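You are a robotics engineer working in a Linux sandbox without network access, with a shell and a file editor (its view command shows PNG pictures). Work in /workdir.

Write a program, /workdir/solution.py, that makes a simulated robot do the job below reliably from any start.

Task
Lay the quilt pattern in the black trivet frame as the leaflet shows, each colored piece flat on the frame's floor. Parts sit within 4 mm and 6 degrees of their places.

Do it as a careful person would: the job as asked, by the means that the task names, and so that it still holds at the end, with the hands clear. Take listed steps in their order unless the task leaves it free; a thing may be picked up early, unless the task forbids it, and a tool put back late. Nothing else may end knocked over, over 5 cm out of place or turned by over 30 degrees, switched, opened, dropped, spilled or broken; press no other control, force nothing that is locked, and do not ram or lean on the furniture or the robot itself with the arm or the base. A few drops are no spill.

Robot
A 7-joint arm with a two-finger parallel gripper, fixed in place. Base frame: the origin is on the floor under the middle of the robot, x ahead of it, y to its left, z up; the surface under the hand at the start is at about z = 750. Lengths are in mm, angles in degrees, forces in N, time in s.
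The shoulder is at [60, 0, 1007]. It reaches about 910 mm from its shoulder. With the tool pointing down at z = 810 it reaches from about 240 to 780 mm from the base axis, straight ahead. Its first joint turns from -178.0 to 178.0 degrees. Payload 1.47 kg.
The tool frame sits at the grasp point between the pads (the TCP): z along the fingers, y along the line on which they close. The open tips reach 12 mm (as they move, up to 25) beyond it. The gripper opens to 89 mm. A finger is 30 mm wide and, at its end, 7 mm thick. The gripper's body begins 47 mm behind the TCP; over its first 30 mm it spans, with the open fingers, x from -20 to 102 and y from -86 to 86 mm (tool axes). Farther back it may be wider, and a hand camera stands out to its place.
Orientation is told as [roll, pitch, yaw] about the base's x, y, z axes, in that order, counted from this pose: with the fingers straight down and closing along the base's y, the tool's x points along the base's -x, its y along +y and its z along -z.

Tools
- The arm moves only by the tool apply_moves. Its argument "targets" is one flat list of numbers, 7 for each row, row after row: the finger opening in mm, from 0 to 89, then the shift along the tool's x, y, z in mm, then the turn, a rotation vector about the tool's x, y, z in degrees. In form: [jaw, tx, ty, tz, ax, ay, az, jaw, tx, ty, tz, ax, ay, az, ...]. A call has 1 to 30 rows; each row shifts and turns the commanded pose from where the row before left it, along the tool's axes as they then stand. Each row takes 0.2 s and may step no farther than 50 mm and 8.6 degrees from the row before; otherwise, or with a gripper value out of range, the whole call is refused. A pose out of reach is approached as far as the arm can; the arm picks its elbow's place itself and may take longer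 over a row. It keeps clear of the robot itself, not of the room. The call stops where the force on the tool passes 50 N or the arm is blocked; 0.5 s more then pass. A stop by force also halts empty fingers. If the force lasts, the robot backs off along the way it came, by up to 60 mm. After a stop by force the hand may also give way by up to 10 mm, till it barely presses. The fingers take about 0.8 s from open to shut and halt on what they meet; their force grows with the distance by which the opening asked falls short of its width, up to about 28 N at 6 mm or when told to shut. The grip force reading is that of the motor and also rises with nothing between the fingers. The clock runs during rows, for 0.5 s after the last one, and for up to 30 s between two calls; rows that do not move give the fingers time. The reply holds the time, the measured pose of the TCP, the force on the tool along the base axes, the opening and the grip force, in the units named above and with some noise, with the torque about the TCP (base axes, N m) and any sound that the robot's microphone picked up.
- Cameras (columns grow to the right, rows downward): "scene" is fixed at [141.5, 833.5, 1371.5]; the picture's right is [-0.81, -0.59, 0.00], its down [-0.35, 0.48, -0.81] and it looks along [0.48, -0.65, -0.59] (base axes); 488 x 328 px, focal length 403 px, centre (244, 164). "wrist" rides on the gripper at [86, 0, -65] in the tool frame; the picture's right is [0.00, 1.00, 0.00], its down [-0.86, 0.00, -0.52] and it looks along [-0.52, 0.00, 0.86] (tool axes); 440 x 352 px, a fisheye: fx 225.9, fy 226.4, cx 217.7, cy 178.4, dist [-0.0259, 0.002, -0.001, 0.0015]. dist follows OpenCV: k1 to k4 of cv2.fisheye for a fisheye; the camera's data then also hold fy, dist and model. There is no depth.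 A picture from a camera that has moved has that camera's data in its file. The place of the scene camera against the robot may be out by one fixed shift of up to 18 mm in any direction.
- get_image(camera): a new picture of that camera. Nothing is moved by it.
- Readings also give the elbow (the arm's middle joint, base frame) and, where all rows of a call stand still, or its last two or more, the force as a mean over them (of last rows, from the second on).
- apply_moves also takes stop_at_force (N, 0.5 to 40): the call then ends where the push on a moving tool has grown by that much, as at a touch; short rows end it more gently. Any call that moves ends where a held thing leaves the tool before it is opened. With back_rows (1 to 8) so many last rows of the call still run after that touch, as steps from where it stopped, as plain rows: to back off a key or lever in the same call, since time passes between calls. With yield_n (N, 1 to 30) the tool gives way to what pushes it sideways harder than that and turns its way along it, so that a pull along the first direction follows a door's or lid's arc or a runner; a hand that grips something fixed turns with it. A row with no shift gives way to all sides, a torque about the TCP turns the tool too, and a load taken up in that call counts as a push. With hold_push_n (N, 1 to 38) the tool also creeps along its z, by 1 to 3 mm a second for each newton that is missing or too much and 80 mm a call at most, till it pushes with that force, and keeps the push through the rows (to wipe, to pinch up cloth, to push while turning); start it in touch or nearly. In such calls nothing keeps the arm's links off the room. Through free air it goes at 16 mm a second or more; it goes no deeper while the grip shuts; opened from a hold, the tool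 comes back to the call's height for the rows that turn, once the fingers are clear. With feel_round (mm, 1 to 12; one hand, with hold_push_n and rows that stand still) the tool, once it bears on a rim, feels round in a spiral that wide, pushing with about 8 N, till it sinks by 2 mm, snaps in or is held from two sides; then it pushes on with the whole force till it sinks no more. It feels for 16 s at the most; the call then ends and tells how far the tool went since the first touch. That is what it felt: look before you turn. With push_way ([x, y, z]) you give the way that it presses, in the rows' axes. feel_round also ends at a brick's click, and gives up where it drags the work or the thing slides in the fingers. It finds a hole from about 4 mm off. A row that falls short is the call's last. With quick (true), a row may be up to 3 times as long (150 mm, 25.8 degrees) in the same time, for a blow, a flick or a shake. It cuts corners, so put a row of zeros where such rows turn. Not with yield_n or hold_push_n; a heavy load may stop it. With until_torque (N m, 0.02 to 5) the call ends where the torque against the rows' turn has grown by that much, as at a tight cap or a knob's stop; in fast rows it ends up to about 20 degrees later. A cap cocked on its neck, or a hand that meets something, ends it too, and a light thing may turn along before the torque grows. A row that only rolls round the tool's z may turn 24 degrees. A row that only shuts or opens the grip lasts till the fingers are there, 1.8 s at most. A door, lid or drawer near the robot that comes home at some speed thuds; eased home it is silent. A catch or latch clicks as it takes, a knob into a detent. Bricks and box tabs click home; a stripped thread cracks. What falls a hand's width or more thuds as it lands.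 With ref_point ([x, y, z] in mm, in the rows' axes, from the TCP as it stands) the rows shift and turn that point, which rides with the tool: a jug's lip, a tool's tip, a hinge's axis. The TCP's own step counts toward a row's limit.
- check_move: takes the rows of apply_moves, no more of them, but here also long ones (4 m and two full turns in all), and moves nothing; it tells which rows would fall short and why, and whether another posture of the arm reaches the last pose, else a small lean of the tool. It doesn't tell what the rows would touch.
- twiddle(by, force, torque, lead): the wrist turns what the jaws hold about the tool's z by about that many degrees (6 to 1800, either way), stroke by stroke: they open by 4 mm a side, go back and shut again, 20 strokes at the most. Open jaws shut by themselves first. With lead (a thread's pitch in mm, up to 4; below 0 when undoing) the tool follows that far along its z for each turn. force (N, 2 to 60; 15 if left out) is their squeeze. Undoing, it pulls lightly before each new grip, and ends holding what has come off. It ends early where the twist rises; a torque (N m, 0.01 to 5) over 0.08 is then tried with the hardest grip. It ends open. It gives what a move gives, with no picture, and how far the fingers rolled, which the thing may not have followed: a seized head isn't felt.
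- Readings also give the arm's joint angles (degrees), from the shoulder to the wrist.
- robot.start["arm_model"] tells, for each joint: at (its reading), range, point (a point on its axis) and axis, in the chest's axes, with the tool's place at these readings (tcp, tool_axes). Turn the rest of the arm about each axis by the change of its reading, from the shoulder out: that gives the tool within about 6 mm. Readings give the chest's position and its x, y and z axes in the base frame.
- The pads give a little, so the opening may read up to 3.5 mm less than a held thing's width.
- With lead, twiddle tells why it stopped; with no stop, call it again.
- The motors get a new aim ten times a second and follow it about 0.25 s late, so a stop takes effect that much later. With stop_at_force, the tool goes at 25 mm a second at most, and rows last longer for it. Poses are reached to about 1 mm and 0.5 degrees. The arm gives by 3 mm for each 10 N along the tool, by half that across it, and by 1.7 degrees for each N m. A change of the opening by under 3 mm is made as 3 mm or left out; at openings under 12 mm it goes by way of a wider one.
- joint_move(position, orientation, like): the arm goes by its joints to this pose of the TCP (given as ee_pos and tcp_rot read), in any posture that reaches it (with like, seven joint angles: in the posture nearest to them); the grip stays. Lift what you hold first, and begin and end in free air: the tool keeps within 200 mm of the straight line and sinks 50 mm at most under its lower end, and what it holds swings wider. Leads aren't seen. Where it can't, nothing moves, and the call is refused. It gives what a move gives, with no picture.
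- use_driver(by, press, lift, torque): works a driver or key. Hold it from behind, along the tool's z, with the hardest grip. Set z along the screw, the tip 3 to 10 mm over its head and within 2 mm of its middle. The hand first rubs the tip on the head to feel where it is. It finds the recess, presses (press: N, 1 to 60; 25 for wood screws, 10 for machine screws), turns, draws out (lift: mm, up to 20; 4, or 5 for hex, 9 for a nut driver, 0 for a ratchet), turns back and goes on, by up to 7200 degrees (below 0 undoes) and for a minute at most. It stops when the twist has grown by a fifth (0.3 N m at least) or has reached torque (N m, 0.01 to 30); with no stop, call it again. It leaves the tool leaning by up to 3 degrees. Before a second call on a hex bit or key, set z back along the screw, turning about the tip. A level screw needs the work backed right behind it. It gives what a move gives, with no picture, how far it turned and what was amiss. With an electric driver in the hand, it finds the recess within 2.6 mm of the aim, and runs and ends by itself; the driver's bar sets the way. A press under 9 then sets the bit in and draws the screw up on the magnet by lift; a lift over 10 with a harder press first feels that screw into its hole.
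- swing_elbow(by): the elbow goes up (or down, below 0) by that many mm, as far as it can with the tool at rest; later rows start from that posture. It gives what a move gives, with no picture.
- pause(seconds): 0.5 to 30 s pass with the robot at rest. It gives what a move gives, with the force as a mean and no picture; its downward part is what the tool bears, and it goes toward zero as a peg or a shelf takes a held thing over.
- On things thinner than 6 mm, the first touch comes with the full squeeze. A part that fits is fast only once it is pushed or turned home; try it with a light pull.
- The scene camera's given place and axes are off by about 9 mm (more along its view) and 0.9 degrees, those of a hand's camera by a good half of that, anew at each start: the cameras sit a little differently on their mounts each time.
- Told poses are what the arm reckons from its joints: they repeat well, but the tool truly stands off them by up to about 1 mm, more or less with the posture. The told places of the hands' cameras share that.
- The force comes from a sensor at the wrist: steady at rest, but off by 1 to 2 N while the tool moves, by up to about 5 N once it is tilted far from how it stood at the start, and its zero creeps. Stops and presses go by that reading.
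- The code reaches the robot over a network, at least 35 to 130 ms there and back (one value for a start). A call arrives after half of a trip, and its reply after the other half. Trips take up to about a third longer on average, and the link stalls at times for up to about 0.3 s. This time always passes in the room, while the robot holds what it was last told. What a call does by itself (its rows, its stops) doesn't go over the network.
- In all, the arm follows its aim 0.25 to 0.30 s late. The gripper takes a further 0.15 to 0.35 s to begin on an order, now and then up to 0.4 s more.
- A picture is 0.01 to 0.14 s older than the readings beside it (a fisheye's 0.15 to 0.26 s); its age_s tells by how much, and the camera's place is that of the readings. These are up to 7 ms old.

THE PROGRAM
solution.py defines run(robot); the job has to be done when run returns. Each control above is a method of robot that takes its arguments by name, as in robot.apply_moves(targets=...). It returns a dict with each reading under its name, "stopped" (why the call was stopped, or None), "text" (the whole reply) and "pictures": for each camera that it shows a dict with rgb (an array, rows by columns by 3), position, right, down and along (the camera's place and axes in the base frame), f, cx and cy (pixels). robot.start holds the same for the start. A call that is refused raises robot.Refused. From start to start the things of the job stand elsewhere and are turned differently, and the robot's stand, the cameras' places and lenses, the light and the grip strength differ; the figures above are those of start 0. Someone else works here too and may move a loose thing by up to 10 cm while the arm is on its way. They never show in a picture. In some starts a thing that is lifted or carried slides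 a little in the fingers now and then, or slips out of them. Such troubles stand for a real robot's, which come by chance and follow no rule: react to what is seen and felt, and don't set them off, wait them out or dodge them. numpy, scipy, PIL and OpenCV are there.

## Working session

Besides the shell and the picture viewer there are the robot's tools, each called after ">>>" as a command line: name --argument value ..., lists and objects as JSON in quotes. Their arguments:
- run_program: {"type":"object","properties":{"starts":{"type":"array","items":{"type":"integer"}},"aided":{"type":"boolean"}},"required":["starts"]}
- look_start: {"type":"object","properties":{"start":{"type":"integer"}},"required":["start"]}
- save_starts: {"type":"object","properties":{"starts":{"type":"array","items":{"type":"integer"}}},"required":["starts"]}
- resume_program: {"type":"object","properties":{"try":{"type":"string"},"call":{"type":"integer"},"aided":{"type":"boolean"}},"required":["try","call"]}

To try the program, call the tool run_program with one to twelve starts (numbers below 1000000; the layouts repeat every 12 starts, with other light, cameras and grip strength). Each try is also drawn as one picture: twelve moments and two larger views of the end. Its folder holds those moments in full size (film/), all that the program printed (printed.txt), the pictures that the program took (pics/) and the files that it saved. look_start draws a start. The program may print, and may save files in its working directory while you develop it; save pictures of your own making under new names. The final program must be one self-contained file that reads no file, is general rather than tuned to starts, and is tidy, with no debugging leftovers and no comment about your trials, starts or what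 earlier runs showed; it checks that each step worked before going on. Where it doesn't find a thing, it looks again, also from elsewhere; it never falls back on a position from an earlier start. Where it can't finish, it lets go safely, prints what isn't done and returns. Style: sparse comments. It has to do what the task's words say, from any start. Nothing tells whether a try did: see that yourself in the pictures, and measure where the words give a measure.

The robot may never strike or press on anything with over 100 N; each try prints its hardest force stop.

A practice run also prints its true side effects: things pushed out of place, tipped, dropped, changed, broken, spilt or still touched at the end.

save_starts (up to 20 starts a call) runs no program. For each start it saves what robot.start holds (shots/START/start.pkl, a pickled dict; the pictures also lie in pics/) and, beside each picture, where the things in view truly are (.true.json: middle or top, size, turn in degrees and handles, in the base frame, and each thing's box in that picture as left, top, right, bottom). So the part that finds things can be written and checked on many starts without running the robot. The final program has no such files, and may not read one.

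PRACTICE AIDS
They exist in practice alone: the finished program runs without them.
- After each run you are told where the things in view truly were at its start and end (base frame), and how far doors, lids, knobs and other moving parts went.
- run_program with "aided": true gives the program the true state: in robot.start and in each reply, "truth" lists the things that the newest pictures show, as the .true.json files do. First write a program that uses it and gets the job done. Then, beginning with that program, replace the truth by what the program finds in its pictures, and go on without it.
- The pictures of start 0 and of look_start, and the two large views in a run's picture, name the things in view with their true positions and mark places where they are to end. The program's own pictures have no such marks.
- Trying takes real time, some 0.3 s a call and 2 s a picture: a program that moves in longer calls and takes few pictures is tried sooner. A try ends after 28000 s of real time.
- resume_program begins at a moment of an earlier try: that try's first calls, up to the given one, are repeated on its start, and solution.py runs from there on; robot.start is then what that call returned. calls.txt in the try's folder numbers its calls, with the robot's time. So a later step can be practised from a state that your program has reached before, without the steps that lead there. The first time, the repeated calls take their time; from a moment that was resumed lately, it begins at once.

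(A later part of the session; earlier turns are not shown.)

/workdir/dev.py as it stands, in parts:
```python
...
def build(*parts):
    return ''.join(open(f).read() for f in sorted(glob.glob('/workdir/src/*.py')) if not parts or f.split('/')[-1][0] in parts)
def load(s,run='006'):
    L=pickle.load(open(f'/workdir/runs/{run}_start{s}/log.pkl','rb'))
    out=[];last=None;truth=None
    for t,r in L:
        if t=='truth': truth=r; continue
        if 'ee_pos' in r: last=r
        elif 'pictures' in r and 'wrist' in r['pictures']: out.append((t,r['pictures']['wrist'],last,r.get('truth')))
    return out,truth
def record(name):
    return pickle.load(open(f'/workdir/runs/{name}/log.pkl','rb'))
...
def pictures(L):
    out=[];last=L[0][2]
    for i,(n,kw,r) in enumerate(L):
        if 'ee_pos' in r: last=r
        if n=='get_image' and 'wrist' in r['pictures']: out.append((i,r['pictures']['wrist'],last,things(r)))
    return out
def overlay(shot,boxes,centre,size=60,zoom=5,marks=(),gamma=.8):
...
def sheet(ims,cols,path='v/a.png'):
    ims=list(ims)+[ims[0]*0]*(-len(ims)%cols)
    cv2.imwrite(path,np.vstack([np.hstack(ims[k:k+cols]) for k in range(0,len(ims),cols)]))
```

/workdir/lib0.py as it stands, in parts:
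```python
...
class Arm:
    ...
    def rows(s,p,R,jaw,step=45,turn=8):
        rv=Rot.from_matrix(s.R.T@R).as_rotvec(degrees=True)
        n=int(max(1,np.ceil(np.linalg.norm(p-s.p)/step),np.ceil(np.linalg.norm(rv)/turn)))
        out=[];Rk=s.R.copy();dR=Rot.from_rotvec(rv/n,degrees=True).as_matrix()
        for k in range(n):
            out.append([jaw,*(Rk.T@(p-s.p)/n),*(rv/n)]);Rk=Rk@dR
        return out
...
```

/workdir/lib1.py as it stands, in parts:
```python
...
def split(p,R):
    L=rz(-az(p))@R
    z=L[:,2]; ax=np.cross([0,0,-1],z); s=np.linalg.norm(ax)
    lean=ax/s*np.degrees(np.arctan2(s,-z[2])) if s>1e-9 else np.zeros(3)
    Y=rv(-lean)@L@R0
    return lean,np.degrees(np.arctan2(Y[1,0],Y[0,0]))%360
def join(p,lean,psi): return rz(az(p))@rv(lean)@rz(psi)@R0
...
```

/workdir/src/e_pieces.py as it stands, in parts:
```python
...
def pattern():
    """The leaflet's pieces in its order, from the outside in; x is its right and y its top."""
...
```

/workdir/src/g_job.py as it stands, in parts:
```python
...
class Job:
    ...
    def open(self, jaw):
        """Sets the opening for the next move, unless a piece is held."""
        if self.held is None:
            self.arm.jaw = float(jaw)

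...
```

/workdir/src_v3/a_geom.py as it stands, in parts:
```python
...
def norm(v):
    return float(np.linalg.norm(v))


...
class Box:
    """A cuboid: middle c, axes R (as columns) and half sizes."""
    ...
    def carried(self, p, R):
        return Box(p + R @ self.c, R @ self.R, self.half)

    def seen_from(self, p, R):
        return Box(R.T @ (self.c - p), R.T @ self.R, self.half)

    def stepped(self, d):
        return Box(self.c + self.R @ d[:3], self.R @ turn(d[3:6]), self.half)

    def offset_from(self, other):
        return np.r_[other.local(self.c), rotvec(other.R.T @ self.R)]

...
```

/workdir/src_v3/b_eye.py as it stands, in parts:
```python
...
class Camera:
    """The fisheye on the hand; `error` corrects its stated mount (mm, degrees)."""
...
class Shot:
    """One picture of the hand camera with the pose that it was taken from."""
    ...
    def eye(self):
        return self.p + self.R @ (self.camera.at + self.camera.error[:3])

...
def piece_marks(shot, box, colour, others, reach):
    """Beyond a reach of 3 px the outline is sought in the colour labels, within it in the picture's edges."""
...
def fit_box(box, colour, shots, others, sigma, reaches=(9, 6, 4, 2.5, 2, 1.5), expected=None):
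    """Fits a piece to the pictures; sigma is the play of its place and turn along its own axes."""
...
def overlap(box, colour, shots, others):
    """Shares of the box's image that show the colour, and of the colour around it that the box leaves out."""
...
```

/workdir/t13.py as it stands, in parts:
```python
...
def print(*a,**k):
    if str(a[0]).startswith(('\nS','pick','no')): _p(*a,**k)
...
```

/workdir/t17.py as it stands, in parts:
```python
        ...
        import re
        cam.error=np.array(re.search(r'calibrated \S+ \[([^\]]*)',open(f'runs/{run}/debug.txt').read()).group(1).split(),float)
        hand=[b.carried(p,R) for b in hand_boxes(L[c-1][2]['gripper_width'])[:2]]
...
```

```bash
cd /workdir && grep -n "laid yellow 40" runs/021_start9/debug.txt | head -1 | cut -d: -f1 | xargs -I{} sh -c 'tail -n +{} runs/021_start9/debug.txt' | cut -c1-190 | head -120
```

```text
  frame 0.77 [0.  0.3] 0.07  laid yellow 40 mm piece True score 1.77 along -0.1 across -0.7 twist 0.1 open -0.7 top -0.4 t 984.4
   see yellow 24 mm piece 1.78 (array([517.2, 235.1, 763.4]), 126, 39) [1.78, 1.77]
pick yellow 24 mm piece true False False lean [-33. -38.   0.] 101 jaw 30 fill 1.00 0.00
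  width 15.9 True 17.3 err [-0.6 -0.7 -0.6] [0.0, 0.5, -0.2] held [-11.6  -0.   24.6]
  set down False [409. 150. 783.] [-0.6  0.1  0.6] [0.9, 0.5, 0.2] [97.8, 14.0, -67.0, 146.6, -3.1, 29.9, 100.0]
  posture [104.9, -13.2, -73.2, 142.2, -36.1, 50.2, 124.0]
   see yellow 24 mm piece 1.86 (array([405.9, 156.5, 756.4]), 114, 0) [1.86, 1.86]
pick yellow 24 mm piece true True True lean [-0.  0.  0.] 270 jaw 30 fill 1.00 0.00
  width 15.7 True 17.5 err [ 0.3 -0.2 -0.2] [0.6, 0.6, 0.0] held [ 0.3 -0.  25.9]
  WIDER 1.21 1.26
  held 1.21 [-0.1 -0.  -0.1 -0.   0.8 -0. ]
  frame 0.78 [-0.1 -0. ] 0.02  set down False [418.  38. 782.] [0.9 0.3 0.1] [0.7, 0.4, 0.9] [24.2, 1.1, -18.1, 152.1, 0.8, 26.2, -0.5]
   see yellow 24 mm piece 1.82 (array([418. ,  39.3, 756.4]), -173, 0) [1.82, 1.82]
pick yellow 24 mm piece true True True lean [-0.  0.  0.] 180 jaw 30 fill 1.00 0.00
  width 15.7 True 17.6 err [-0.1  0.2  0.6] [0.9, 0.2, 0.2] held [-0.3  0.  26.7]
  WIDER 1.41 1.30
  held 1.41 [-0.2 -0.  -0.1 -0.   0.6  0. ]
  frame 0.77 [0.3 0.2] -0.08  WIDER 1.43 1.43
  held 1.43 [-0.  -0.  -0.1  0.   0.5  0. ]
  frame 0.78 [0. 0.] 0.04      [ 1.2 -2.5  9.4  1. ] True [ 1.1 -2.3  9.5] [0.6 0.  0.6]
      [ 2.  -2.5  9.4  1. ] True [ 1.3 -2.5  9.5] [ 2.  -0.9  0.6]
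      [ 2.8 -2.5  9.4  1. ] True [ 1.9 -2.7  9.9] [ 3.3 -0.2  1.5]
      [ 2.1 -2.5  8.7  0. ] True [ 1.4 -2.4  9. ] [2.3 0.1 0.5]
      [ 1.6 -2.5  2.7  0. ] False [ 1.2 -2.7  5.1] [1.5 0.2 0.2]
  press [ 0.8 -0.  -0.3] [-0.4, 0.2, 4.2] way [ 1.2 -6.5 -0. ] -> [0.9 2.4 0. ] [0.1, 2.9, 4.7]
  frame 0.73 [-0.4 -0.4] 0.05  laid yellow 24 mm piece True score 1.67 along -1.2 across -0.6 twist -0.5 open -0.5 top -0.0 t 1093.6
   see red 24 mm piece 1.40 (array([ 708.7, -236.8,  763.3]), 106, 3) [1.4, 1.39]
   see red 24 mm piece 1.76 (array([ 708.6, -238.2,  764.4]), 106, 0) [1.76, 1.76]
pick red 24 mm piece true True True lean [-0.  0.  0.] 126 jaw 38 fill 1.00 0.00
  width 23.5 True 17.6 err [-0.2 -0.3 -0.3] [0.7, 0.4, 0.2] held [-0.2 -0.  25.7]
  WIDER 1.21 1.33
  held 1.21 [-0.4 -0.  -0.4 -0.   1.2 -0. ]
  frame 0.79 [0.7 0.1] -0.11  set down False [416.  56. 782.] [ 0.6  0.4 -0.1] [0.7, 0.4, 0.6] [24.0, 0.9, -14.9, 152.6, 0.7, 25.4, -0.6]
   see red 24 mm piece 1.78 (array([416.4,  56.8, 756.4]), -171, 0) [1.78, 1.78]
pick red 24 mm piece true True True lean [-0.  0.  0.] 180 jaw 38 fill 1.00 0.00
  width 23.5 True 18.1 err [-0.1 -0.  -0.2] [0.6, 0.9, 0.0] held [ 0.3 -0.  25.8]
  WIDER 1.20 1.29
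  held 1.20 [-0.6 -0.  -0.5  0.   0.7  0. ]
  frame 0.79 [-0.2  0.1] -0.0  set down False [416.  56. 783.] [ 0.5 -0.2 -0.5] [0.4, 0.6, 0.6] [23.5, 1.2, -14.4, 151.9, 0.6, 26.5, -0.4]
   see red 24 mm piece 1.80 (array([416.7,  56.4, 756.4]), 9, 0) [1.75, 1.8]
pick red 24 mm piece true True True lean [-0.  0.  0.] 180 jaw 38 fill 0.98 0.00
  width 23.5 True 18.2 err [-0.   0.   0.2] [0.7, 0.8, 0.1] held [ 0.1 -0.  26.2]
  WIDER 1.13 1.30
  held 1.13 [-0.4 -0.  -0.3  0.   1.1  0. ]
  frame 0.79 [ 0.1 -0.3] -0.07  set down False [416.  56. 783.] [ 0.8 -0.1 -0.3] [0.6, 0.7, 0.1] [22.8, 1.1, -13.7, 152.1, 0.3, 26.1, -0.2]
   see red 24 mm piece 1.78 (array([416.1,  56.8, 756.4]), -170, 0) [1.78, 1.78]
pick red 24 mm piece true True True lean [-0.  0.  0.] 181 jaw 38 fill 0.99 0.00
  width 23.5 True 18.1 err [ 0.  -0.7  0.1] [0.4, 0.7, 0.3] held [ 0.1 -0.  26.1]
  WIDER 1.06 1.35
  held 1.06 [-0.  -0.  -0.1  0.   1.   0. ]
  frame 0.80 [-0.3  0.3] 0.05  set down False [415.  56. 783.] [-0.6  0.2  0.1] [0.7, 0.2, 0.4] [22.1, 0.7, -13.0, 152.7, 0.9, 25.6, -0.5]
   see red 24 mm piece 1.83 (array([415.3,  56.8, 756.4]), -171, 0) [1.83, 1.82]
pick red 24 mm piece true True True lean [-0.  0.  0.] 180 jaw 38 fill 0.96 0.00
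  width 23.5 True 18.0 err [0.3 0.1 0.1] [0.8, 0.4, 0.4] held [-0.3 -0.  26.1]
  WIDER 1.24 1.36
  held 1.24 [-0.7 -0.  -0.2  0.   1.3  0. ]
  frame 0.77 [0.1 0.2] 0.03  set down False [416.  56. 783.] [ 0.5  0.1 -0.1] [0.6, 0.5, 0.9] [21.1, 0.9, -12.0, 152.5, 0.0, 25.4, 0.2]
   see red 24 mm piece 1.82 (array([416.6,  56.4, 756.4]), 9, 0) [1.82, 1.82]
pick red 24 mm piece true True True lean [-0.  0.  0.] 180 jaw 38 fill 1.00 0.00
  width 23.5 True 17.8 err [-0.3  0.1 -0.3] [0.7, 0.2, 0.5] held [ 0.1  0.  25.8]
  WIDER 1.24 1.29
  held 1.24 [-0.6 -0.  -0.4  0.   1.   0. ]
  frame 0.80 [ 0.2 -0.4] -0.01  set down False [415.  56. 782.] [ 0.1  0.7 -0.2] [0.8, 0.5, 0.5] [18.8, 0.7, -9.6, 152.8, 0.1, 25.1, 0.0]
   see red 24 mm piece 1.82 (array([416.2,  57.1, 756.4]), 9, 0) [1.81, 1.82]
pick red 24 mm piece true True True lean [-0.  0.  0.] 180 jaw 38 fill 1.00 0.00
  width 23.5 True 17.8 err [-0.1 -0.4  0.3] [0.7, 0.3, 0.2] held [ 0.1 -0.  26.4]
  WIDER 1.09 1.35
  held 1.09 [-0.4 -0.  -0.2 -0.   1.  -0. ]
  frame 0.81 [0.  0.1] 0.01  set down False [415.  56. 783.] [ 0.8  0.  -0.4] [0.9, 0.5, 0.3] [16.7, 0.8, -7.7, 152.6, 0.2, 25.4, -0.6]
   see red 24 mm piece 1.79 (array([415.8,  56.1, 756.3]), -171, 0) [1.79, 1.79]
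pick red 24 mm piece true True True lean [-0.  0.  0.] 180 jaw 38 fill 1.00 0.00
  width 23.5 True 18.1 err [-0.2 -0.2  0.8] [0.7, 0.1, 0.3] held [ 0.3 -0.  26.9]
  WIDER 1.25 1.33
  held 1.25 [-0.8 -0.  -0.5  0.   0.7  0. ]
  frame 0.82 [-0.4  0.1] -0.0  set down False [416.  56. 784.] [-0.6  0.  -0.7] [0.7, 0.6, 0.4] [14.9, 0.9, -5.9, 152.1, 0.3, 26.5, 0.0]
   see red 24 mm piece 1.80 (array([415.7,  56.3, 756.3]), 9, 0) [1.72, 1.8]
pick red 24 mm piece true True True lean [-0.  0.  0.] 180 jaw 38 fill 1.00 0.00
  width 23.5 True 17.8 err [ 0.2 -0.3  0.1] [0.5, 0.4, 0.4] held [-0.1 -0.  26.2]
  WIDER 1.07 1.36
  held 1.07 [ 0.  -0.  -0.2  0.   0.9  0. ]
  frame 0.79 [ 0. -0.] 0.07  set down False [415.  56. 783.] [ 0.  -0.4 -0. ] [0.8, 0.6, 0.7] [13.1, 0.6, -4.2, 152.7, 0.1, 25.5, -0.1]
   see red 24 mm piece 1.83 (array([415.8,  56.3, 756.3]), 9, 0) [1.75, 1.83]
pick red 24 mm piece true True True lean [-0.  0.  0.] 180 jaw 38 fill 1.00 0.00
  width 23.5 True 18.1 err [0.1 0.1 0. ] [0.8, 0.4, 0.5] held [-0.1  0.  26.1]
  WIDER 1.22 1.30
  held 1.22 [-0.6 -0.  -0.5 -0.   0.6 -0. ]
  frame 0.83 [0.4 0.3] -0.07  set down False [416.  56. 783.] [ 0.7  0.4 -0.5] [0.9, 0.4, 0.3] [11.4, 1.3, -2.4, 151.7, 0.7, 26.7, -0.3]
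   see red 24 mm piece 1.78 (array([416.5,  57.4, 756.3]), 9, 0) [1.78, 1.78]
pick red 24 mm piece true True True lean [-0.  0.  0.] 180 jaw 38 fill 0.99 0.00
  width 23.5 True 18.2 err [ 0.3 -0.1 -0.3] [0.9, 0.6, 0.5] held [-0.3 -0.  25.8]
  WIDER 1.23 1.30
  held 1.23 [-0.3 -0.  -0.3  0.   1.2  0. ]
  frame 0.78 [-0.3 -0.4] 0.02  set down False [416.  56. 782.] [-0.1 -0.  -0. ] [0.7, 0.5, 0.4] [9.6, 0.8, -0.5, 152.6, -0.5, 25.4, 0.3]
   see red 24 mm piece 1.79 (array([415.8,  56.4, 756.4]), 10, 0) [1.73, 1.79]
pick red 24 mm piece true True True lean [-0.  0.  0.] 180 jaw 38 fill 0.99 0.00
  width 23.5 True 18.2 err [ 0.5 -0.1 -0.1] [0.6, 0.6, 0.4] held [-0.5 -0.  25.9]
  WIDER 1.25 1.35
  held 1.25 [-0.3 -0.  -0.3 -0.   1.2 -0. ]
  frame 0.77 [0.2 0.1] 0.0  set down False [416.  56. 783.] [ 0.2 -0.6 -0.2] [0.7, 0.6, 1.3] [9.0, 0.8, -0.1, 152.6, 0.8, 25.3, -0.8]
   see red 24 mm piece 1.80 (array([416.6,  56.5, 756.4]), 9, 0) [1.8, 1.79]
pick red 24 mm piece true True True lean [-0.  0.  0.] 180 jaw 38 fill 1.00 0.00
  width 23.5 True 17.9 err [ 0.3  0.1 -0. ] [0.7, 0.6, 0.5] held [-0.4  0.  26. ]
  WIDER 1.19 1.36
  held 1.19 [-0.5 -0.  -0.3  0.   1.2  0. ]
  frame 0.79 [-1.2 -0.2] 0.03  set down False [416.  56. 783.] [ 0.2 -0.1 -0.2] [1.1, 0.3, 0.1] [7.6, 0.9, 1.4, 152.5, -0.2, 25.6, 0.0]
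   see red 24 mm piece 1.82 (array([416.5,  56.5, 756.8]), -170, 4) [1.82, 1.8]
pick red 24 mm piece true True True lean [-3.  3.  0.] 181 jaw 38 fill 1.00 0.00
  width 23.5 True 17.8 err [0.  0.4 0.3] [0.7, 0.0, 0.6] held [-0.1  0.  26.3]
  WIDER 1.05 1.12
  held 1.05 [-0.3 -0.  -0.3  0.1 -0.5  0.1]
  frame 0.79 [1.  0.3] -0.09  set down False [416.  56. 783.] [-0.2  0.2  0.9] [0.4, 0.8, 1.3] [5.3, 1.1, 3.8, 151.4, -0.8, 27.6, 1.0]
```

```bash
cd /workdir && grep -n "cream 88\|^pick\|laid" runs/021_start10/debug.txt | cut -c1-170 | head -24; python3 - <<'E'
from dev import *
exec(build())
log=lambda *a,**k:None
L=record('021_start9')
P=pictures(L)
import re
T=open('runs/021_start9/debug.txt').read()
print(re.search(r'calibrated.*',T).group(0))
cam=Camera(L[0][2]); cam.error=np.array([float(x) for x in re.search(r'calibrated \S+ \[([^\]]*)\]',T).group(1).split()])
ims=[]
for i,p,r,_ in P:
    if r['grip_force']>6 and (23<r['gripper_width']<24.5 or 1000<r['clock']<1080):
        s=Shot(cam,p,r); half=[12,12,6.35] if r['gripper_width']>20 else [12,8,6.35]
        b=Box([0,0,26],np.diag([1,-1,-1.]),half).carried(s.p,s.R)
        col='red' if r['gripper_width']>20 else 'yellow'
        b2,e=fit_box(b,col,[s],[],(4,.5,1,.5,1.5,.5),reaches=(2.5,2,1.5))
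        m=piece_marks(s,b2,col,[],1.5)
        print(i,r['clock'],col,round(e,2),overlap(b2,col,[s],[]),len(m.weight),m.weight.round(1))
        ims.append(overlay(s,[b2],b.c,size=40,zoom=5,marks=[m]))
        if len(ims)==6: break
sheet(ims,3)
E
```

```text
9:   see cream 88 mm piece 1.58 (array([723.4, 536.6, 761.4]), 71, 6) [1.58]
20:pick purple 152 mm piece true True True lean [-0.  0.  0.] 235 jaw 30 fill 1.00 0.00
31:  frame 0.91 [-0.3 -0. ] -0.07  laid purple 152 mm piece True score 1.67 along -0.5 across 0.4 twist -0.0 open 0.4 top 0.5 t 134.1
33:pick purple 136 mm piece true True True lean [ 0. -0.  0.] 110 jaw 30 fill 1.00 0.00
42:  frame 0.90 [-0.1 -0.4] 0.1  laid purple 136 mm piece True score 1.63 along 0.4 across -0.2 twist -0.3 open 0.1 top 0.4 t 189.8
44:pick orange 136 mm piece true True True lean [-0. -0.  0.] 246 jaw 30 fill 1.00 0.00
55:  frame 0.82 [-0.   0.2] -0.03  laid orange 136 mm piece True score 1.55 along 0.4 across 0.0 twist -0.1 open 0.2 top 0.2 t 244.9
58:pick orange 120 mm piece true True True lean [ 0.  0. -0.] 235 jaw 23 fill 1.00 0.15
68:  frame 0.91 [ 0.4 -0.2] -0.14  laid orange 120 mm piece True score 1.74 along 0.2 across 0.3 twist -0.1 open 0.4 top 0.5 t 308.3
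70:pick green 120 mm piece true True True lean [ 0. -0.  0.] 104 jaw 30 fill 1.00 0.00
80:  frame 0.81 [-0.2  0. ] -0.16  laid green 120 mm piece True score 1.70 along -0.9 across 0.2 twist 0.0 open 0.2 top 0.6 t 362.2
82:pick green 104 mm piece true True True lean [ 0.  0. -0.] 244 jaw 30 fill 1.00 0.00
93:  frame 0.85 [ 0.3 -0.1] -0.12  laid green 104 mm piece True score 1.57 along -0.0 across -0.3 twist -0.0 open -0.2 top 0.6 t 419.9
95:pick cream 104 mm piece true True True lean [ 0. -0.  0.] 242 jaw 30 fill 1.00 0.01
106:  frame 0.86 [ 0.  -0.1] 0.0  laid cream 104 mm piece True score 1.68 along 0.0 across -0.2 twist -0.2 open -0.0 top 0.3 t 478.1
107:   see cream 88 mm piece 1.21 (array([787.4, 556.4, 771.3]), 67, 3) [-0.02, 1.21, -1.09]
108:   see cream 88 mm piece 1.84 (array([799.1, 559. , 758.4]), 68, 3) [1.84, 1.83]
109:SHOVE cream 88 mm piece
111:   see cream 88 mm piece 1.83 (array([799.2, 558.8, 756.4]), 68, 0) [1.83, 1.83]
112:SHOVE cream 88 mm piece
114:   see cream 88 mm piece 1.84 (array([799. , 558.9, 756.4]), 68, 0) [1.84, 1.84]
115:SHOVE cream 88 mm piece
117:   see cream 88 mm piece 1.85 (array([799.2, 559.1, 756.3]), 68, 0) [1.85, 1.85]
118:SHOVE cream 88 mm piece
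calibrated 0.9454545454545454 [-0.53  1.61  8.52 -0.28 -0.54 -0.14] [622.2  83.1 750. ] -79.9
858 1038.2 yellow 0.76 (np.float64(0.46996466431095407), np.float64(1.330827067669173)) 12 [1. 1. 1. 1. 1. 1. 1. 1. 1. 1. 1. 1.]
882 1066.8 yellow 0.68 (np.float64(0.48148148148148145), np.float64(1.2538461538461538)) 12 [1. 1. 1. 1. 1. 1. 1. 1. 1. 1. 1. 1.]
884 1068.3 yellow 0.69 (np.float64(0.45614035087719296), np.float64(0.0)) 12 [1. 1. 1. 1. 1. 1. 1. 1. 1. 1. 1. 1.]
926 1116.1 red 0.88 (np.float64(0.3471264367816092), np.float64(0.0)) 18 [1. 1. 1. 1. 1. 1. 1. 1. 1. 1. 1. 1. 1. 1. 1. 1. 1. 1.]
950 1142.6 red 0.87 (np.float64(0.3617511520737327), np.float64(0.0)) 18 [1. 1. 1. 1. 1. 1. 1. 1. 1. 1. 1. 1. 1. 1. 1. 1. 1. 1.]
971 1167.1 red 0.74 (np.float64(0.38084632516703787), np.float64(0.0)) 18 [1. 1. 1. 1. 1. 1. 1. 1. 1. 1. 1. 1. 1. 1. 1. 1. 1. 1.]
```

View /workdir/v/a.png

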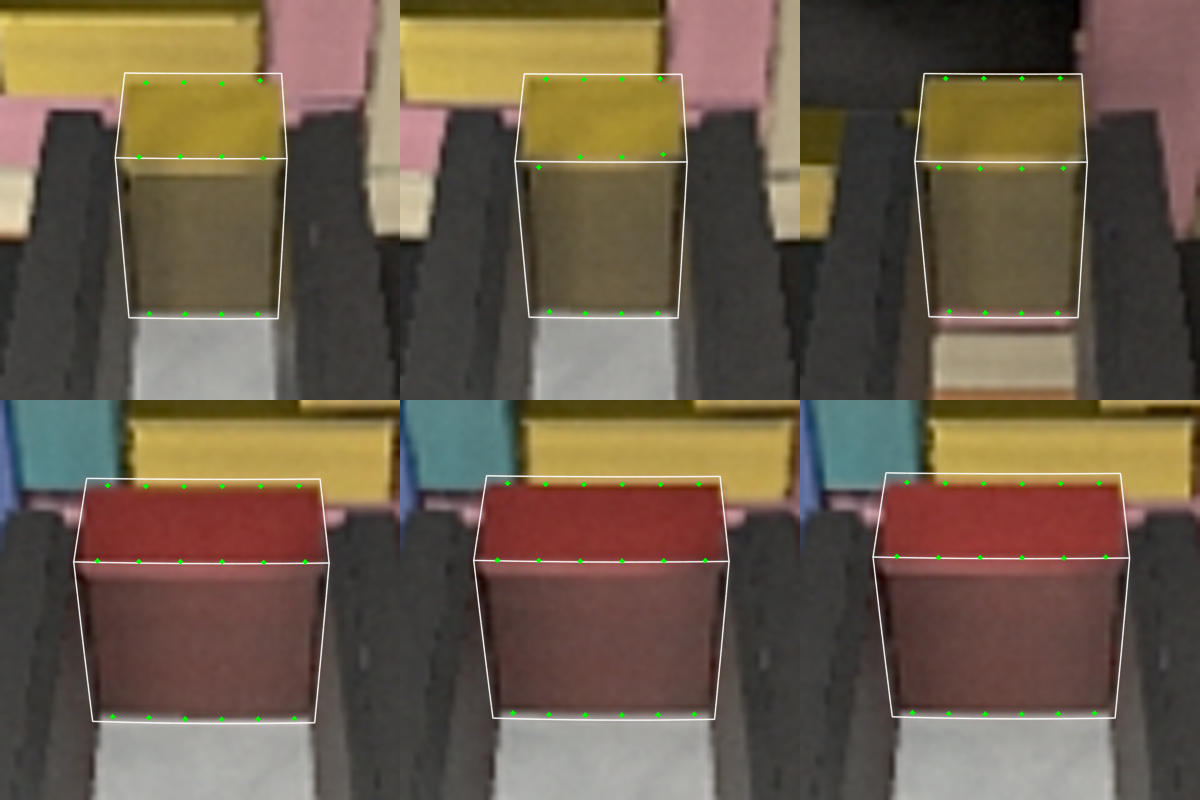

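```bash
cd /workdir && cat > t18.py <<'E'
from dev import *
import re,sys
exec(build())
log=lambda *a,**k:None
def washed(shot,colour):
    rgb=shot.rgb
for run in sys.argv[1:]:
    L=record(run);P=pictures(L);T=open(f'runs/{run}/debug.txt').read()
    cam=Camera(L[0][2]); cam.error=np.array([float(x) for x in re.findall(r'calibrated \S+ \[([^\]]*)\]',T)[-1].split()])
    out=[]
    for m in re.finditer(r'pick (\w+) (\d+) mm piece true True.*\n  width .*held \[([^\]]*)\]\n(?:  WIDER.*\n)?  held (\S+)',T):
        out.append(f'{m.group(1)[:2]}{m.group(2)}:{m.group(4)}')
    print(run,' '.join(out[:19]))
    first={}
    for m in re.finditer(r'see (\w+ \d+) mm piece (\S+) \(array\(\[([^\]]*)\]',T):
        c=np.array([float(x) for x in m.group(3).split(',')])
        if m.group(1) in first and first[m.group(1)] is not None and norm(c-first[m.group(1)])>35 and float(m.group(2))>1.4 and T.find('pick '+m.group(1))>m.start(): print('    moved',m.group(1),first[m.group(1)],c)
        first[m.group(1)]=c
E
python3 t18.py 016_start0 016_start1 017_start{2,3,4,5,6} 021_start{7,8,9,10,11}; grep -h "WIDER" runs/0{16,17,21}_start*/debug.txt | grep -o "WIDER.*" | wc -l;  grep -h "  held " runs/0{16,17,21}_start*/debug.txt | grep -o "held [0-9].*" | awk '{gsub(/[\[\]]/," "); if ($3>2||$3<-2||$5>2||$5<-2||$7>3||$7<-3) print}'
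```

```text
016_start0 pu152:1.80 pu136:1.82 or136:1.89 or120:1.92 gr120:1.89 gr104:1.68 cr104:1.76 cr88:1.80 bl88:1.79 bl72:1.74 pi72:1.82 pi56:1.72 te56:1.83 te40:1.57 ye40:1.79 ye24:1.58 ye24:1.64 re24:1.60
016_start1 pu152:1.72 pu136:1.80 or136:1.90 or120:1.92 gr120:1.90 gr104:1.84 cr104:1.92 cr88:1.87 bl88:1.79 bl72:1.84 pi72:1.77 pi56:1.86 te56:1.66 te40:1.88 ye40:1.80 ye24:1.87 re24:1.64
017_start2 pu152:1.78 pu136:1.78 or136:1.87 or120:1.80 gr120:1.88 gr104:1.81 cr104:1.88 cr88:1.83 bl88:1.87 bl72:1.82 pi72:1.90 pi56:1.91 te56:1.92 te40:1.85 ye40:1.79 ye24:1.86 re24:1.43
    moved yellow 24 [529.6 187.3 758. ] [593.8 165.  758. ]
017_start3 pu152:1.80 pu136:1.70 or136:1.98 or120:1.85 gr120:1.88 gr104:1.69 cr104:1.88 cr88:1.84 bl88:1.83 bl72:1.53 pi72:1.77 pi56:1.77 te56:1.82 te40:1.40 ye40:1.80 ye24:1.56 re24:1.51
    moved pink 72 [599.6 311.9 764.4] [596.  388.  764.3]
017_start4 pu152:1.77 pu136:1.77 or136:1.92 or120:1.89 gr120:1.93 gr104:1.81 cr104:1.87 cr88:1.82 bl88:1.91 bl72:1.76 pi72:1.83 pi56:1.74 te56:1.74 te40:1.55 ye40:1.73 ye24:1.79 re24:1.50
017_start5 pu152:1.83 pu136:1.81 or136:1.88 or120:1.88 gr120:1.87 gr104:1.79 cr104:1.87 cr88:1.80 bl88:1.77 bl72:1.75 pi72:1.87 pi56:1.80 te56:1.79 te40:1.79 ye40:1.88 ye24:1.85 re24:1.76
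017_start6 pu152:1.87 pu136:1.76 or136:1.91 or120:1.90 gr120:1.79 gr104:1.77 cr104:1.91 cr88:1.80 bl88:1.80 bl72:1.86 pi72:1.83 pi56:1.88 te56:1.87 te40:1.80 ye40:1.78 ye24:1.62 re24:1.29 re24:1.26 re24:1.47
021_start7 pu152:1.72 pu136:1.74 or136:1.91 or120:1.76 gr120:1.88 gr104:1.81 cr104:1.92 cr88:1.82 bl88:1.83 bl72:1.68 pi72:1.86 pi56:1.75 te56:1.86 te40:1.56 ye40:1.95 ye24:1.72 re24:1.25 re24:1.70
    moved pink 72 [630.3 358.3 764.3] [569.5 357.4 764.4]
021_start8 pu152:1.59 pu136:1.78 or136:1.78 or120:1.79 gr120:1.79 gr104:1.86 cr104:1.81 cr88:1.85 bl88:1.66 bl72:1.90 pi72:1.76 pi56:1.74 te56:1.52 te40:1.75 ye40:1.46 ye24:1.79 re24:1.56
021_start9 pu152:1.78 pu136:1.76 or136:1.86 or120:1.49 gr120:1.89 gr104:1.80 cr104:1.87 cr88:1.85 bl88:1.74 bl72:1.71 pi72:1.70 pi56:1.79 te56:1.61 te40:1.78 ye40:1.82 ye24:1.21 ye24:1.41 re24:1.21 re24:1.20
021_start10 pu152:1.85 pu136:1.74 or136:1.80 or120:1.90 gr120:1.87 gr104:1.70 cr104:1.89
021_start11 pu152:1.71 pu136:1.78 or136:1.81 or120:1.79 gr120:1.89 gr104:1.86 cr104:1.86 cr88:1.86 bl88:1.81 bl72:1.85 pi72:1.89 pi56:1.88 te56:1.89 te40:1.77 ye40:1.68 ye24:1.66 re24:1.28 re24:1.31
    moved cream 104 [601.4 432.9 764.3] [528.8 406.8 764.4]
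36
held 1.78   2.6  0.   2.2 -0.  -5.3 -0.  
held 1.47  -3.6 -0.  -3.5 -0.   3.5 -0.  
held 1.43  -2.4 -0.  -2.8  0.   3.2  0.  
held 1.70   1.   0.   0.5  0.  -4.9  0.  
```

```bash
cd /workdir && cat > t19.py <<'E'
from dev import *
import re,sys
exec(build())
log=lambda *a,**k:None
data=[]
for run in sys.argv[1:]:
    L=record(run);P=pictures(L);T=open(f'runs/{run}/debug.txt').read()
    cam=Camera(L[0][2]); cam.error=np.array([float(x) for x in re.findall(r'calibrated \S+ \[([^\]]*)\]',T)[-1].split()])
    picks=[m for m in re.finditer(r'pick (\w+) (\d+) mm piece true (\w+).*\n  width (\S+) .*held \[([^\]]*)\]\n',T) if float(m.group(4))>6 and 'MISSED' not in m.group(0)]
    # grips: rising edges of the grip force with something between the fingers
    holds=[];on=False
    for i,(n,kw,r) in enumerate(L):
        if 'grip_force' in r:
            now=r['grip_force']>8 and r['gripper_width']>6
            if now and not on: holds.append([i,None])
            if on and not now: holds[-1][1]=i
            on=now
    print(run,len(picks),len(holds))
    if len(picks)!=len(holds): continue
    seen=set()
    for m,(a,b) in zip(picks,holds):
        key=m.group(1),m.group(2)
        if m.group(3)!='True' or key in seen: continue
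        pc=[p for p in pattern() if p.colour==key[0] and 2*p.half[0]==int(key[1])][0]
        ps=[(p,r) for i,p,r,_ in P if a<i<(b or 1e9)][:2]
        if ps: seen.add(key)
        for p,r in ps:
            data.append((run,pc.colour,pc.half,[float(x) for x in m.group(5).split()],cam.error,L[0][2],p,r))
pickle.dump(data,open('held.pkl','wb'));print(len(data))
E
python3 t19.py 016_start0 016_start1 017_start{2,3,4,5,6} 021_start{7,8,9,10,11}
cat > t20.py <<'E'
from dev import *
exec(build())
log=lambda *a,**k:None
data=pickle.load(open('held.pkl','rb'));cams={};rows={}
for run,col,half,c,err,start,p,r in data:
    if run not in cams: cams[run]=Camera(start); cams[run].error=err
    s=Shot(cams[run],p,r); b=Box(c,np.diag([1,-1,-1.]),half).carried(s.p,s.R)
    b2,e=fit_box(b,col,[s],[],(4,.5,1,.5,1.5,.5),reaches=(2.5,2,1.5))
    rows.setdefault((col,int(2*half[0])),[]).append((e,overlap(b2,col,[s],[])[0],*b2.offset_from(b)[[0,2,4]]))
for k,v in rows.items():
    v=np.array(v);print(k,len(v),'edges',np.sort(v[:,0])[:3],np.median(v[:,0]).round(2),'fill',np.sort(v[:,1])[:3],'off',v[:,2:].mean(0),v[:,2:].std(0))
E
python3 t20.py; nproc
```

```text
016_start0 22 22
016_start1 20 20
017_start2 22 22
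017_start3 21 21
017_start4 20 20
017_start5 22 22
017_start6 27 27
021_start7 23 23
021_start8 20 20
021_start9 35 35
021_start10 7 7
021_start11 22 22
383
('purple', 152) 24 edges [0.69 0.7  0.71] 0.79 fill [0.9  0.9  0.94] off [0.29 0.17 0.12] [0.29 0.43 0.37]
('purple', 136) 24 edges [0.75 0.76 0.77] 0.84 fill [0.9 0.9 0.9] off [0.6  0.18 0.1 ] [0.27 0.15 0.24]
('orange', 136) 24 edges [0.86 0.86 0.88] 0.9 fill [0.89 0.9  0.91] off [ 0.35  0.57 -0.  ] [0.27 0.29 0.26]
('orange', 120) 24 edges [0.75 0.76 0.79] 0.88 fill [0.72 0.73 0.9 ] off [ 0.45  0.28 -0.03] [0.27 0.25 0.2 ]
('green', 120) 24 edges [0.79 0.8  0.83] 0.89 fill [0.9  0.94 0.94] off [0.23 0.31 0.26] [0.31 0.28 0.3 ]
('green', 104) 24 edges [0.64 0.64 0.72] 0.83 fill [0.89 0.89 0.9 ] off [0.25 0.07 0.12] [0.28 0.19 0.31]
('cream', 104) 24 edges [0.78 0.82 0.86] 0.9 fill [0.94 0.95 0.97] off [0.53 0.32 0.12] [0.28 0.35 0.2 ]
('cream', 88) 22 edges [0.73 0.77 0.8 ] 0.84 fill [0.99 0.99 1.  ] off [0.28 0.15 0.12] [0.39 0.18 0.23]
('blue', 88) 22 edges [0.74 0.76 0.77] 0.83 fill [0.81 0.84 0.88] off [0.19 0.14 0.13] [0.33 0.26 0.35]
('blue', 72) 22 edges [0.71 0.72 0.74] 0.82 fill [0.78 0.79 0.81] off [ 0.22 -0.02  0.4 ] [0.28 0.18 0.2 ]
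('pink', 72) 22 edges [0.78 0.8  0.8 ] 0.86 fill [0.84 0.86 0.88] off [0.19 0.09 0.44] [0.23 0.15 0.24]
('pink', 56) 22 edges [0.74 0.74 0.75] 0.82 fill [0.91 0.94 0.96] off [0.07 0.08 0.28] [0.22 0.32 0.6 ]
('teal', 56) 22 edges [0.74 0.74 0.76] 0.86 fill [0.78 0.79 0.82] off [-0.02  0.1   0.38] [0.28 0.22 0.41]
('teal', 40) 22 edges [0.72 0.74 0.74] 0.81 fill [0.6  0.62 0.74] off [-0.08 -0.12  0.36] [0.37 0.16 0.4 ]
('yellow', 40) 22 edges [0.73 0.76 0.79] 0.85 fill [0.69 0.71 0.76] off [ 0.16 -0.03  0.2 ] [0.16 0.13 0.54]
('yellow', 24) 21 edges [0.52 0.56 0.61] 0.79 fill [0.47 0.96 0.98] off [-0.16 -0.18  0.22] [0.29 0.13 0.37]
('red', 24) 18 edges [0.58 0.59 0.66] 0.81 fill [0.35 0.4  0.47] off [-0.28 -0.38  0.3 ] [0.33 0.14 0.6 ]
2
```

```bash
cd /workdir && cat > t21.py <<'E'
from dev import *
exec(build())
log=lambda *a,**k:None
data=pickle.load(open('held.pkl','rb'));cams={};res=[]
rng=np.random.default_rng(0)
for run,col,half,c,err,start,p,r in data[::2]:
    if run not in cams: cams[run]=Camera(start); cams[run].error=err
    s=Shot(cams[run],p,r); b=Box(c,np.diag([1,-1,-1.]),half).carried(s.p,s.R)
    true,e=fit_box(b,col,[s],[],(4,.5,1,.5,1.5,.5),reaches=(2.5,2,1.5))
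    true=true.seen_from(s.p,s.R)
    for k in range(3):
        d=np.array([rng.normal()*4,0,rng.normal()*2,0,rng.normal()*4,0])*(k>0)
        held=true.stepped(d)
        def fit(slide,pitch,play,**o):
            box=held.carried(X*slide,np.eye(3)).stepped([0,0,0,0,pitch,0]).carried(s.p,s.R)
            box,edges=fit_box(box,col,[s],[],(4*play,.5,play,.5,1.5*play,.5),**o)
            return [edges,overlap(box,col,[s],[])[0],*box.seen_from(s.p,s.R).offset_from(true)[[0,2,4]]]
        res.append((col,half[0],k,d,np.array([fit(0,0,1,reaches=(2.5,2,1.5))]+[fit(sl,pi,4) for sl in (-10,0,10) for pi in (-10,0,10)])))
pickle.dump(res,open('heldres.pkl','wb'))
E
time python3 t21.py; cat > t22.py <<'E'
from dev import *
res=pickle.load(open('heldres.pkl','rb'))
def trial(score,gate,margin,accept):
    out={0:[0,0,0],1:[0,0,0]};bad=[]
    for col,h,k,d,F in res:
        sc=score(F[:,0],F[:,1]); i=0
        if sc[0]<gate:
            j=1+sc[1:].argmax()
            if sc[j]>sc[0]+margin: i=j
        ok=accept(F[i,0],F[i,1]); right=abs(F[i,2])<1.2 and abs(F[i,3])<1.5 and abs(F[i,4])<2
        out[int(k>0)][0 if ok and right else 1 if ok else 2]+=1
        if ok and not right: bad.append((col,h,F[i]))
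    return out,bad
print('now',trial(lambda e,f:e+f,1.5,.3,lambda e,f:e+f>1.3)[0])
for gate,margin in ((1.5,.3),(1.6,.2),(1.7,.15),(1.7,.1)):
  for ea in (.45,.55):
    o,b=trial(lambda e,f:e+f,gate,margin,lambda e,f:e>ea and f>.25);print(gate,margin,ea,o)
o,b=trial(lambda e,f:e+f,1.7,.15,lambda e,f:e>.5 and f>.25)
for x in b: print(*x)
E
python3 t22.py
```

```text
now {0: [191, 0, 1], 1: [203, 173, 8]}
1.5 0.3 0.45 {0: [192, 0, 0], 1: [203, 169, 12]}
1.5 0.3 0.55 {0: [192, 0, 0], 1: [201, 151, 32]}
1.6 0.2 0.45 {0: [192, 0, 0], 1: [253, 120, 11]}
1.6 0.2 0.55 {0: [192, 0, 0], 1: [252, 119, 13]}
1.7 0.15 0.45 {0: [190, 2, 0], 1: [283, 90, 11]}
1.7 0.15 0.55 {0: [190, 2, 0], 1: [282, 89, 13]}
1.7 0.1 0.45 {0: [189, 3, 0], 1: [291, 83, 10]}
1.7 0.1 0.55 {0: [189, 3, 0], 1: [290, 81, 13]}
orange 60.0 [ 0.72  0.99 -3.81 -0.58 -1.25]
blue 44.0 [0.78 0.96 0.96 3.25 1.76]
pink 36.0 [ 0.79  0.99  0.53 -1.39 -5.61]
teal 20.0 [ 0.85  0.83  1.32  1.55 -2.55]
teal 20.0 [ 0.87  0.83  1.47  1.67 -2.91]
red 12.0 [ 0.78  0.93 -1.73 -1.74  3.61]
red 12.0 [ 0.95  0.95  0.57  0.62 -3.06]
purple 76.0 [ 0.71  0.94 -0.08  0.01 -4.35]
purple 76.0 [ 0.72  0.94 -0.17  3.16 -2.64]
purple 68.0 [ 0.69  1.    0.57  0.02 -5.26]
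purple 68.0 [ 0.73  1.    0.4   2.41 -1.94]
green 60.0 [ 0.67  0.99 -3.04 -0.13 -1.74]
green 60.0 [ 0.67  0.99 -3.06 -0.18 -1.72]
blue 44.0 [ 0.77  0.89 -0.15 -1.63 -3.49]
teal 28.0 [ 0.79  0.82  0.56  1.25 -2.12]
teal 20.0 [ 0.73  1.   -0.42 -1.29 -5.61]
yellow 20.0 [ 0.91  1.   -0.2  -0.62  2.13]
yellow 20.0 [ 0.77  1.   -0.43 -1.87 -4.42]
yellow 12.0 [ 0.54  1.   -1.37 -2.06 11.73]
red 12.0 [ 0.98  0.95 -2.64 -2.73  2.78]
red 12.0 [ 0.99  0.95 -2.61 -2.7   2.68]
purple 76.0 [ 0.84  0.96 -0.05  2.78  2.25]
purple 76.0 [ 0.72  0.93  4.92 -1.84  3.57]
purple 68.0 [ 0.61  0.99 -3.09  1.37  1.49]
cream 52.0 [ 0.78  1.    0.36 -1.22 -2.35]
teal 20.0 [ 0.88  1.    1.21  1.77 -3.46]
yellow 12.0 [ 0.66  1.    2.67  2.53 -1.93]
red 12.0 [ 0.99  0.58  0.56  0.95 -5.04]
red 12.0 [ 0.98  0.59  1.11  1.56 -5.59]
purple 76.0 [ 0.79  1.    0.11  1.97 -1.51]
orange 68.0 [ 0.7   1.    0.26 -1.62 -3.59]
cream 44.0 [0.74 0.98 0.22 2.69 2.54]
blue 44.0 [ 0.72  0.97  0.4  -2.62 -6.34]
pink 36.0 [ 0.73  0.9   0.56  0.03 -4.5 ]
pink 36.0 [ 0.79  0.9   0.47 -1.33 -6.09]
yellow 20.0 [ 0.92  1.    0.11 -1.71 -7.86]
yellow 20.0 [ 0.93  1.   -0.03 -1.9  -7.81]
red 12.0 [ 0.99  0.82  1.02  1.43 -5.55]
red 12.0 [ 0.99  0.82  1.09  1.52 -5.43]
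red 12.0 [ 0.99  0.82  1.07  1.49 -5.57]
green 60.0 [0.82 0.98 0.12 2.43 1.9 ]
blue 44.0 [ 0.75  1.   -0.19 -3.11 -5.14]
teal 28.0 [ 0.72  1.    1.41  1.81 -1.66]
teal 20.0 [ 0.83  0.8  -1.07 -1.25  2.11]
yellow 20.0 [ 0.75  1.    1.65  2.18 -3.76]
yellow 20.0 [ 0.7   1.   -1.5  -0.84 -2.2 ]
red 12.0 [ 0.74  0.94 -1.74 -2.13 -1.29]
red 12.0 [ 0.73  0.94 -1.8  -2.17 -0.81]
purple 76.0 [ 0.88  0.99 -1.73 -0.17 -0.48]
green 52.0 [ 0.69  0.99 -2.86 -0.29 -1.78]
cream 52.0 [ 0.86  1.   -0.14 -1.44 -3.15]
blue 36.0 [ 0.71  0.97  0.52  1.53 -2.01]
red 12.0 [ 0.99  1.    0.47  0.8  -4.05]
red 12.0 [ 0.99  1.    0.47  0.81 -3.96]
purple 76.0 [ 0.73  1.   -3.01 -1.73  0.14]
purple 76.0 [ 0.68  1.   -0.06 -0.53 -3.74]
purple 68.0 [ 0.68  0.98 -0.84 -2.52  1.82]
yellow 20.0 [ 0.84  1.    1.29  1.54 -2.02]
yellow 20.0 [ 0.83  1.    1.43  1.7  -2.14]
red 12.0 [ 0.94  0.47  1.34  1.73 -5.31]
green 60.0 [ 0.71  1.   -2.57 -0.07 -1.53]
green 60.0 [ 0.62  1.   -3.75  0.35 -2.68]
pink 28.0 [ 0.92  1.   -0.29 -1.99  0.89]
pink 28.0 [ 0.94  0.98  0.06 -0.77  2.16]
yellow 20.0 [ 0.74  1.   -0.75 -2.3  -6.65]
blue 36.0 [ 0.75  1.   -1.48 -0.57 -0.81]
pink 36.0 [0.83 0.98 0.36 1.59 1.9 ]
pink 28.0 [0.73 0.97 0.42 2.07 4.68]
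pink 28.0 [0.73 0.95 1.04 3.44 6.2 ]
teal 28.0 [ 0.68  0.78  1.35 -0.24 -6.45]
teal 20.0 [ 0.86  0.99 -1.25 -1.37  1.96]
teal 20.0 [ 0.87  0.99 -1.92 -2.01  2.45]
red 12.0 [ 0.81  1.   -2.38 -2.28  0.22]
red 12.0 [ 0.83  1.   -3.11 -2.97  0.57]
red 12.0 [ 0.81  1.   -2.44 -2.32  0.54]
orange 60.0 [ 0.61  0.76  0.63 -1.9  -2.47]
green 60.0 [ 0.75  0.99  0.08 -2.31 -4.12]
green 52.0 [ 0.83  0.99 -0.14  1.58  1.88]
blue 44.0 [ 0.86  0.9  -0.12  1.56  2.27]
blue 36.0 [ 0.76  1.   -1.76 -1.77  1.25]
blue 36.0 [ 0.77  1.   -1.71 -1.73  1.22]
pink 36.0 [ 0.89  0.82 -0.23  1.25  2.24]
teal 20.0 [ 0.73  0.96  1.14  1.63 -3.42]
yellow 12.0 [ 0.64  0.48  2.06  1.72 -1.35]
purple 76.0 [ 0.79  1.   -2.51  0.26 -1.05]
purple 76.0 [0.69 0.98 0.11 0.58 4.78]
purple 76.0 [ 0.67  0.98 -1.75  1.72  2.76]
orange 60.0 [ 0.78  0.9  -0.16  2.26  2.28]
pink 28.0 [ 0.71  1.   -2.24 -2.33  1.5 ]
teal 28.0 [ 0.82  1.    0.73 -1.25 -6.82]
yellow 12.0 [ 0.9   1.   -1.17 -1.19  4.53]
red 12.0 [ 0.93  0.47  0.42  0.7  -4.45]
real	1m13.533s
user	1m12.991s
sys	0m0.652s
```

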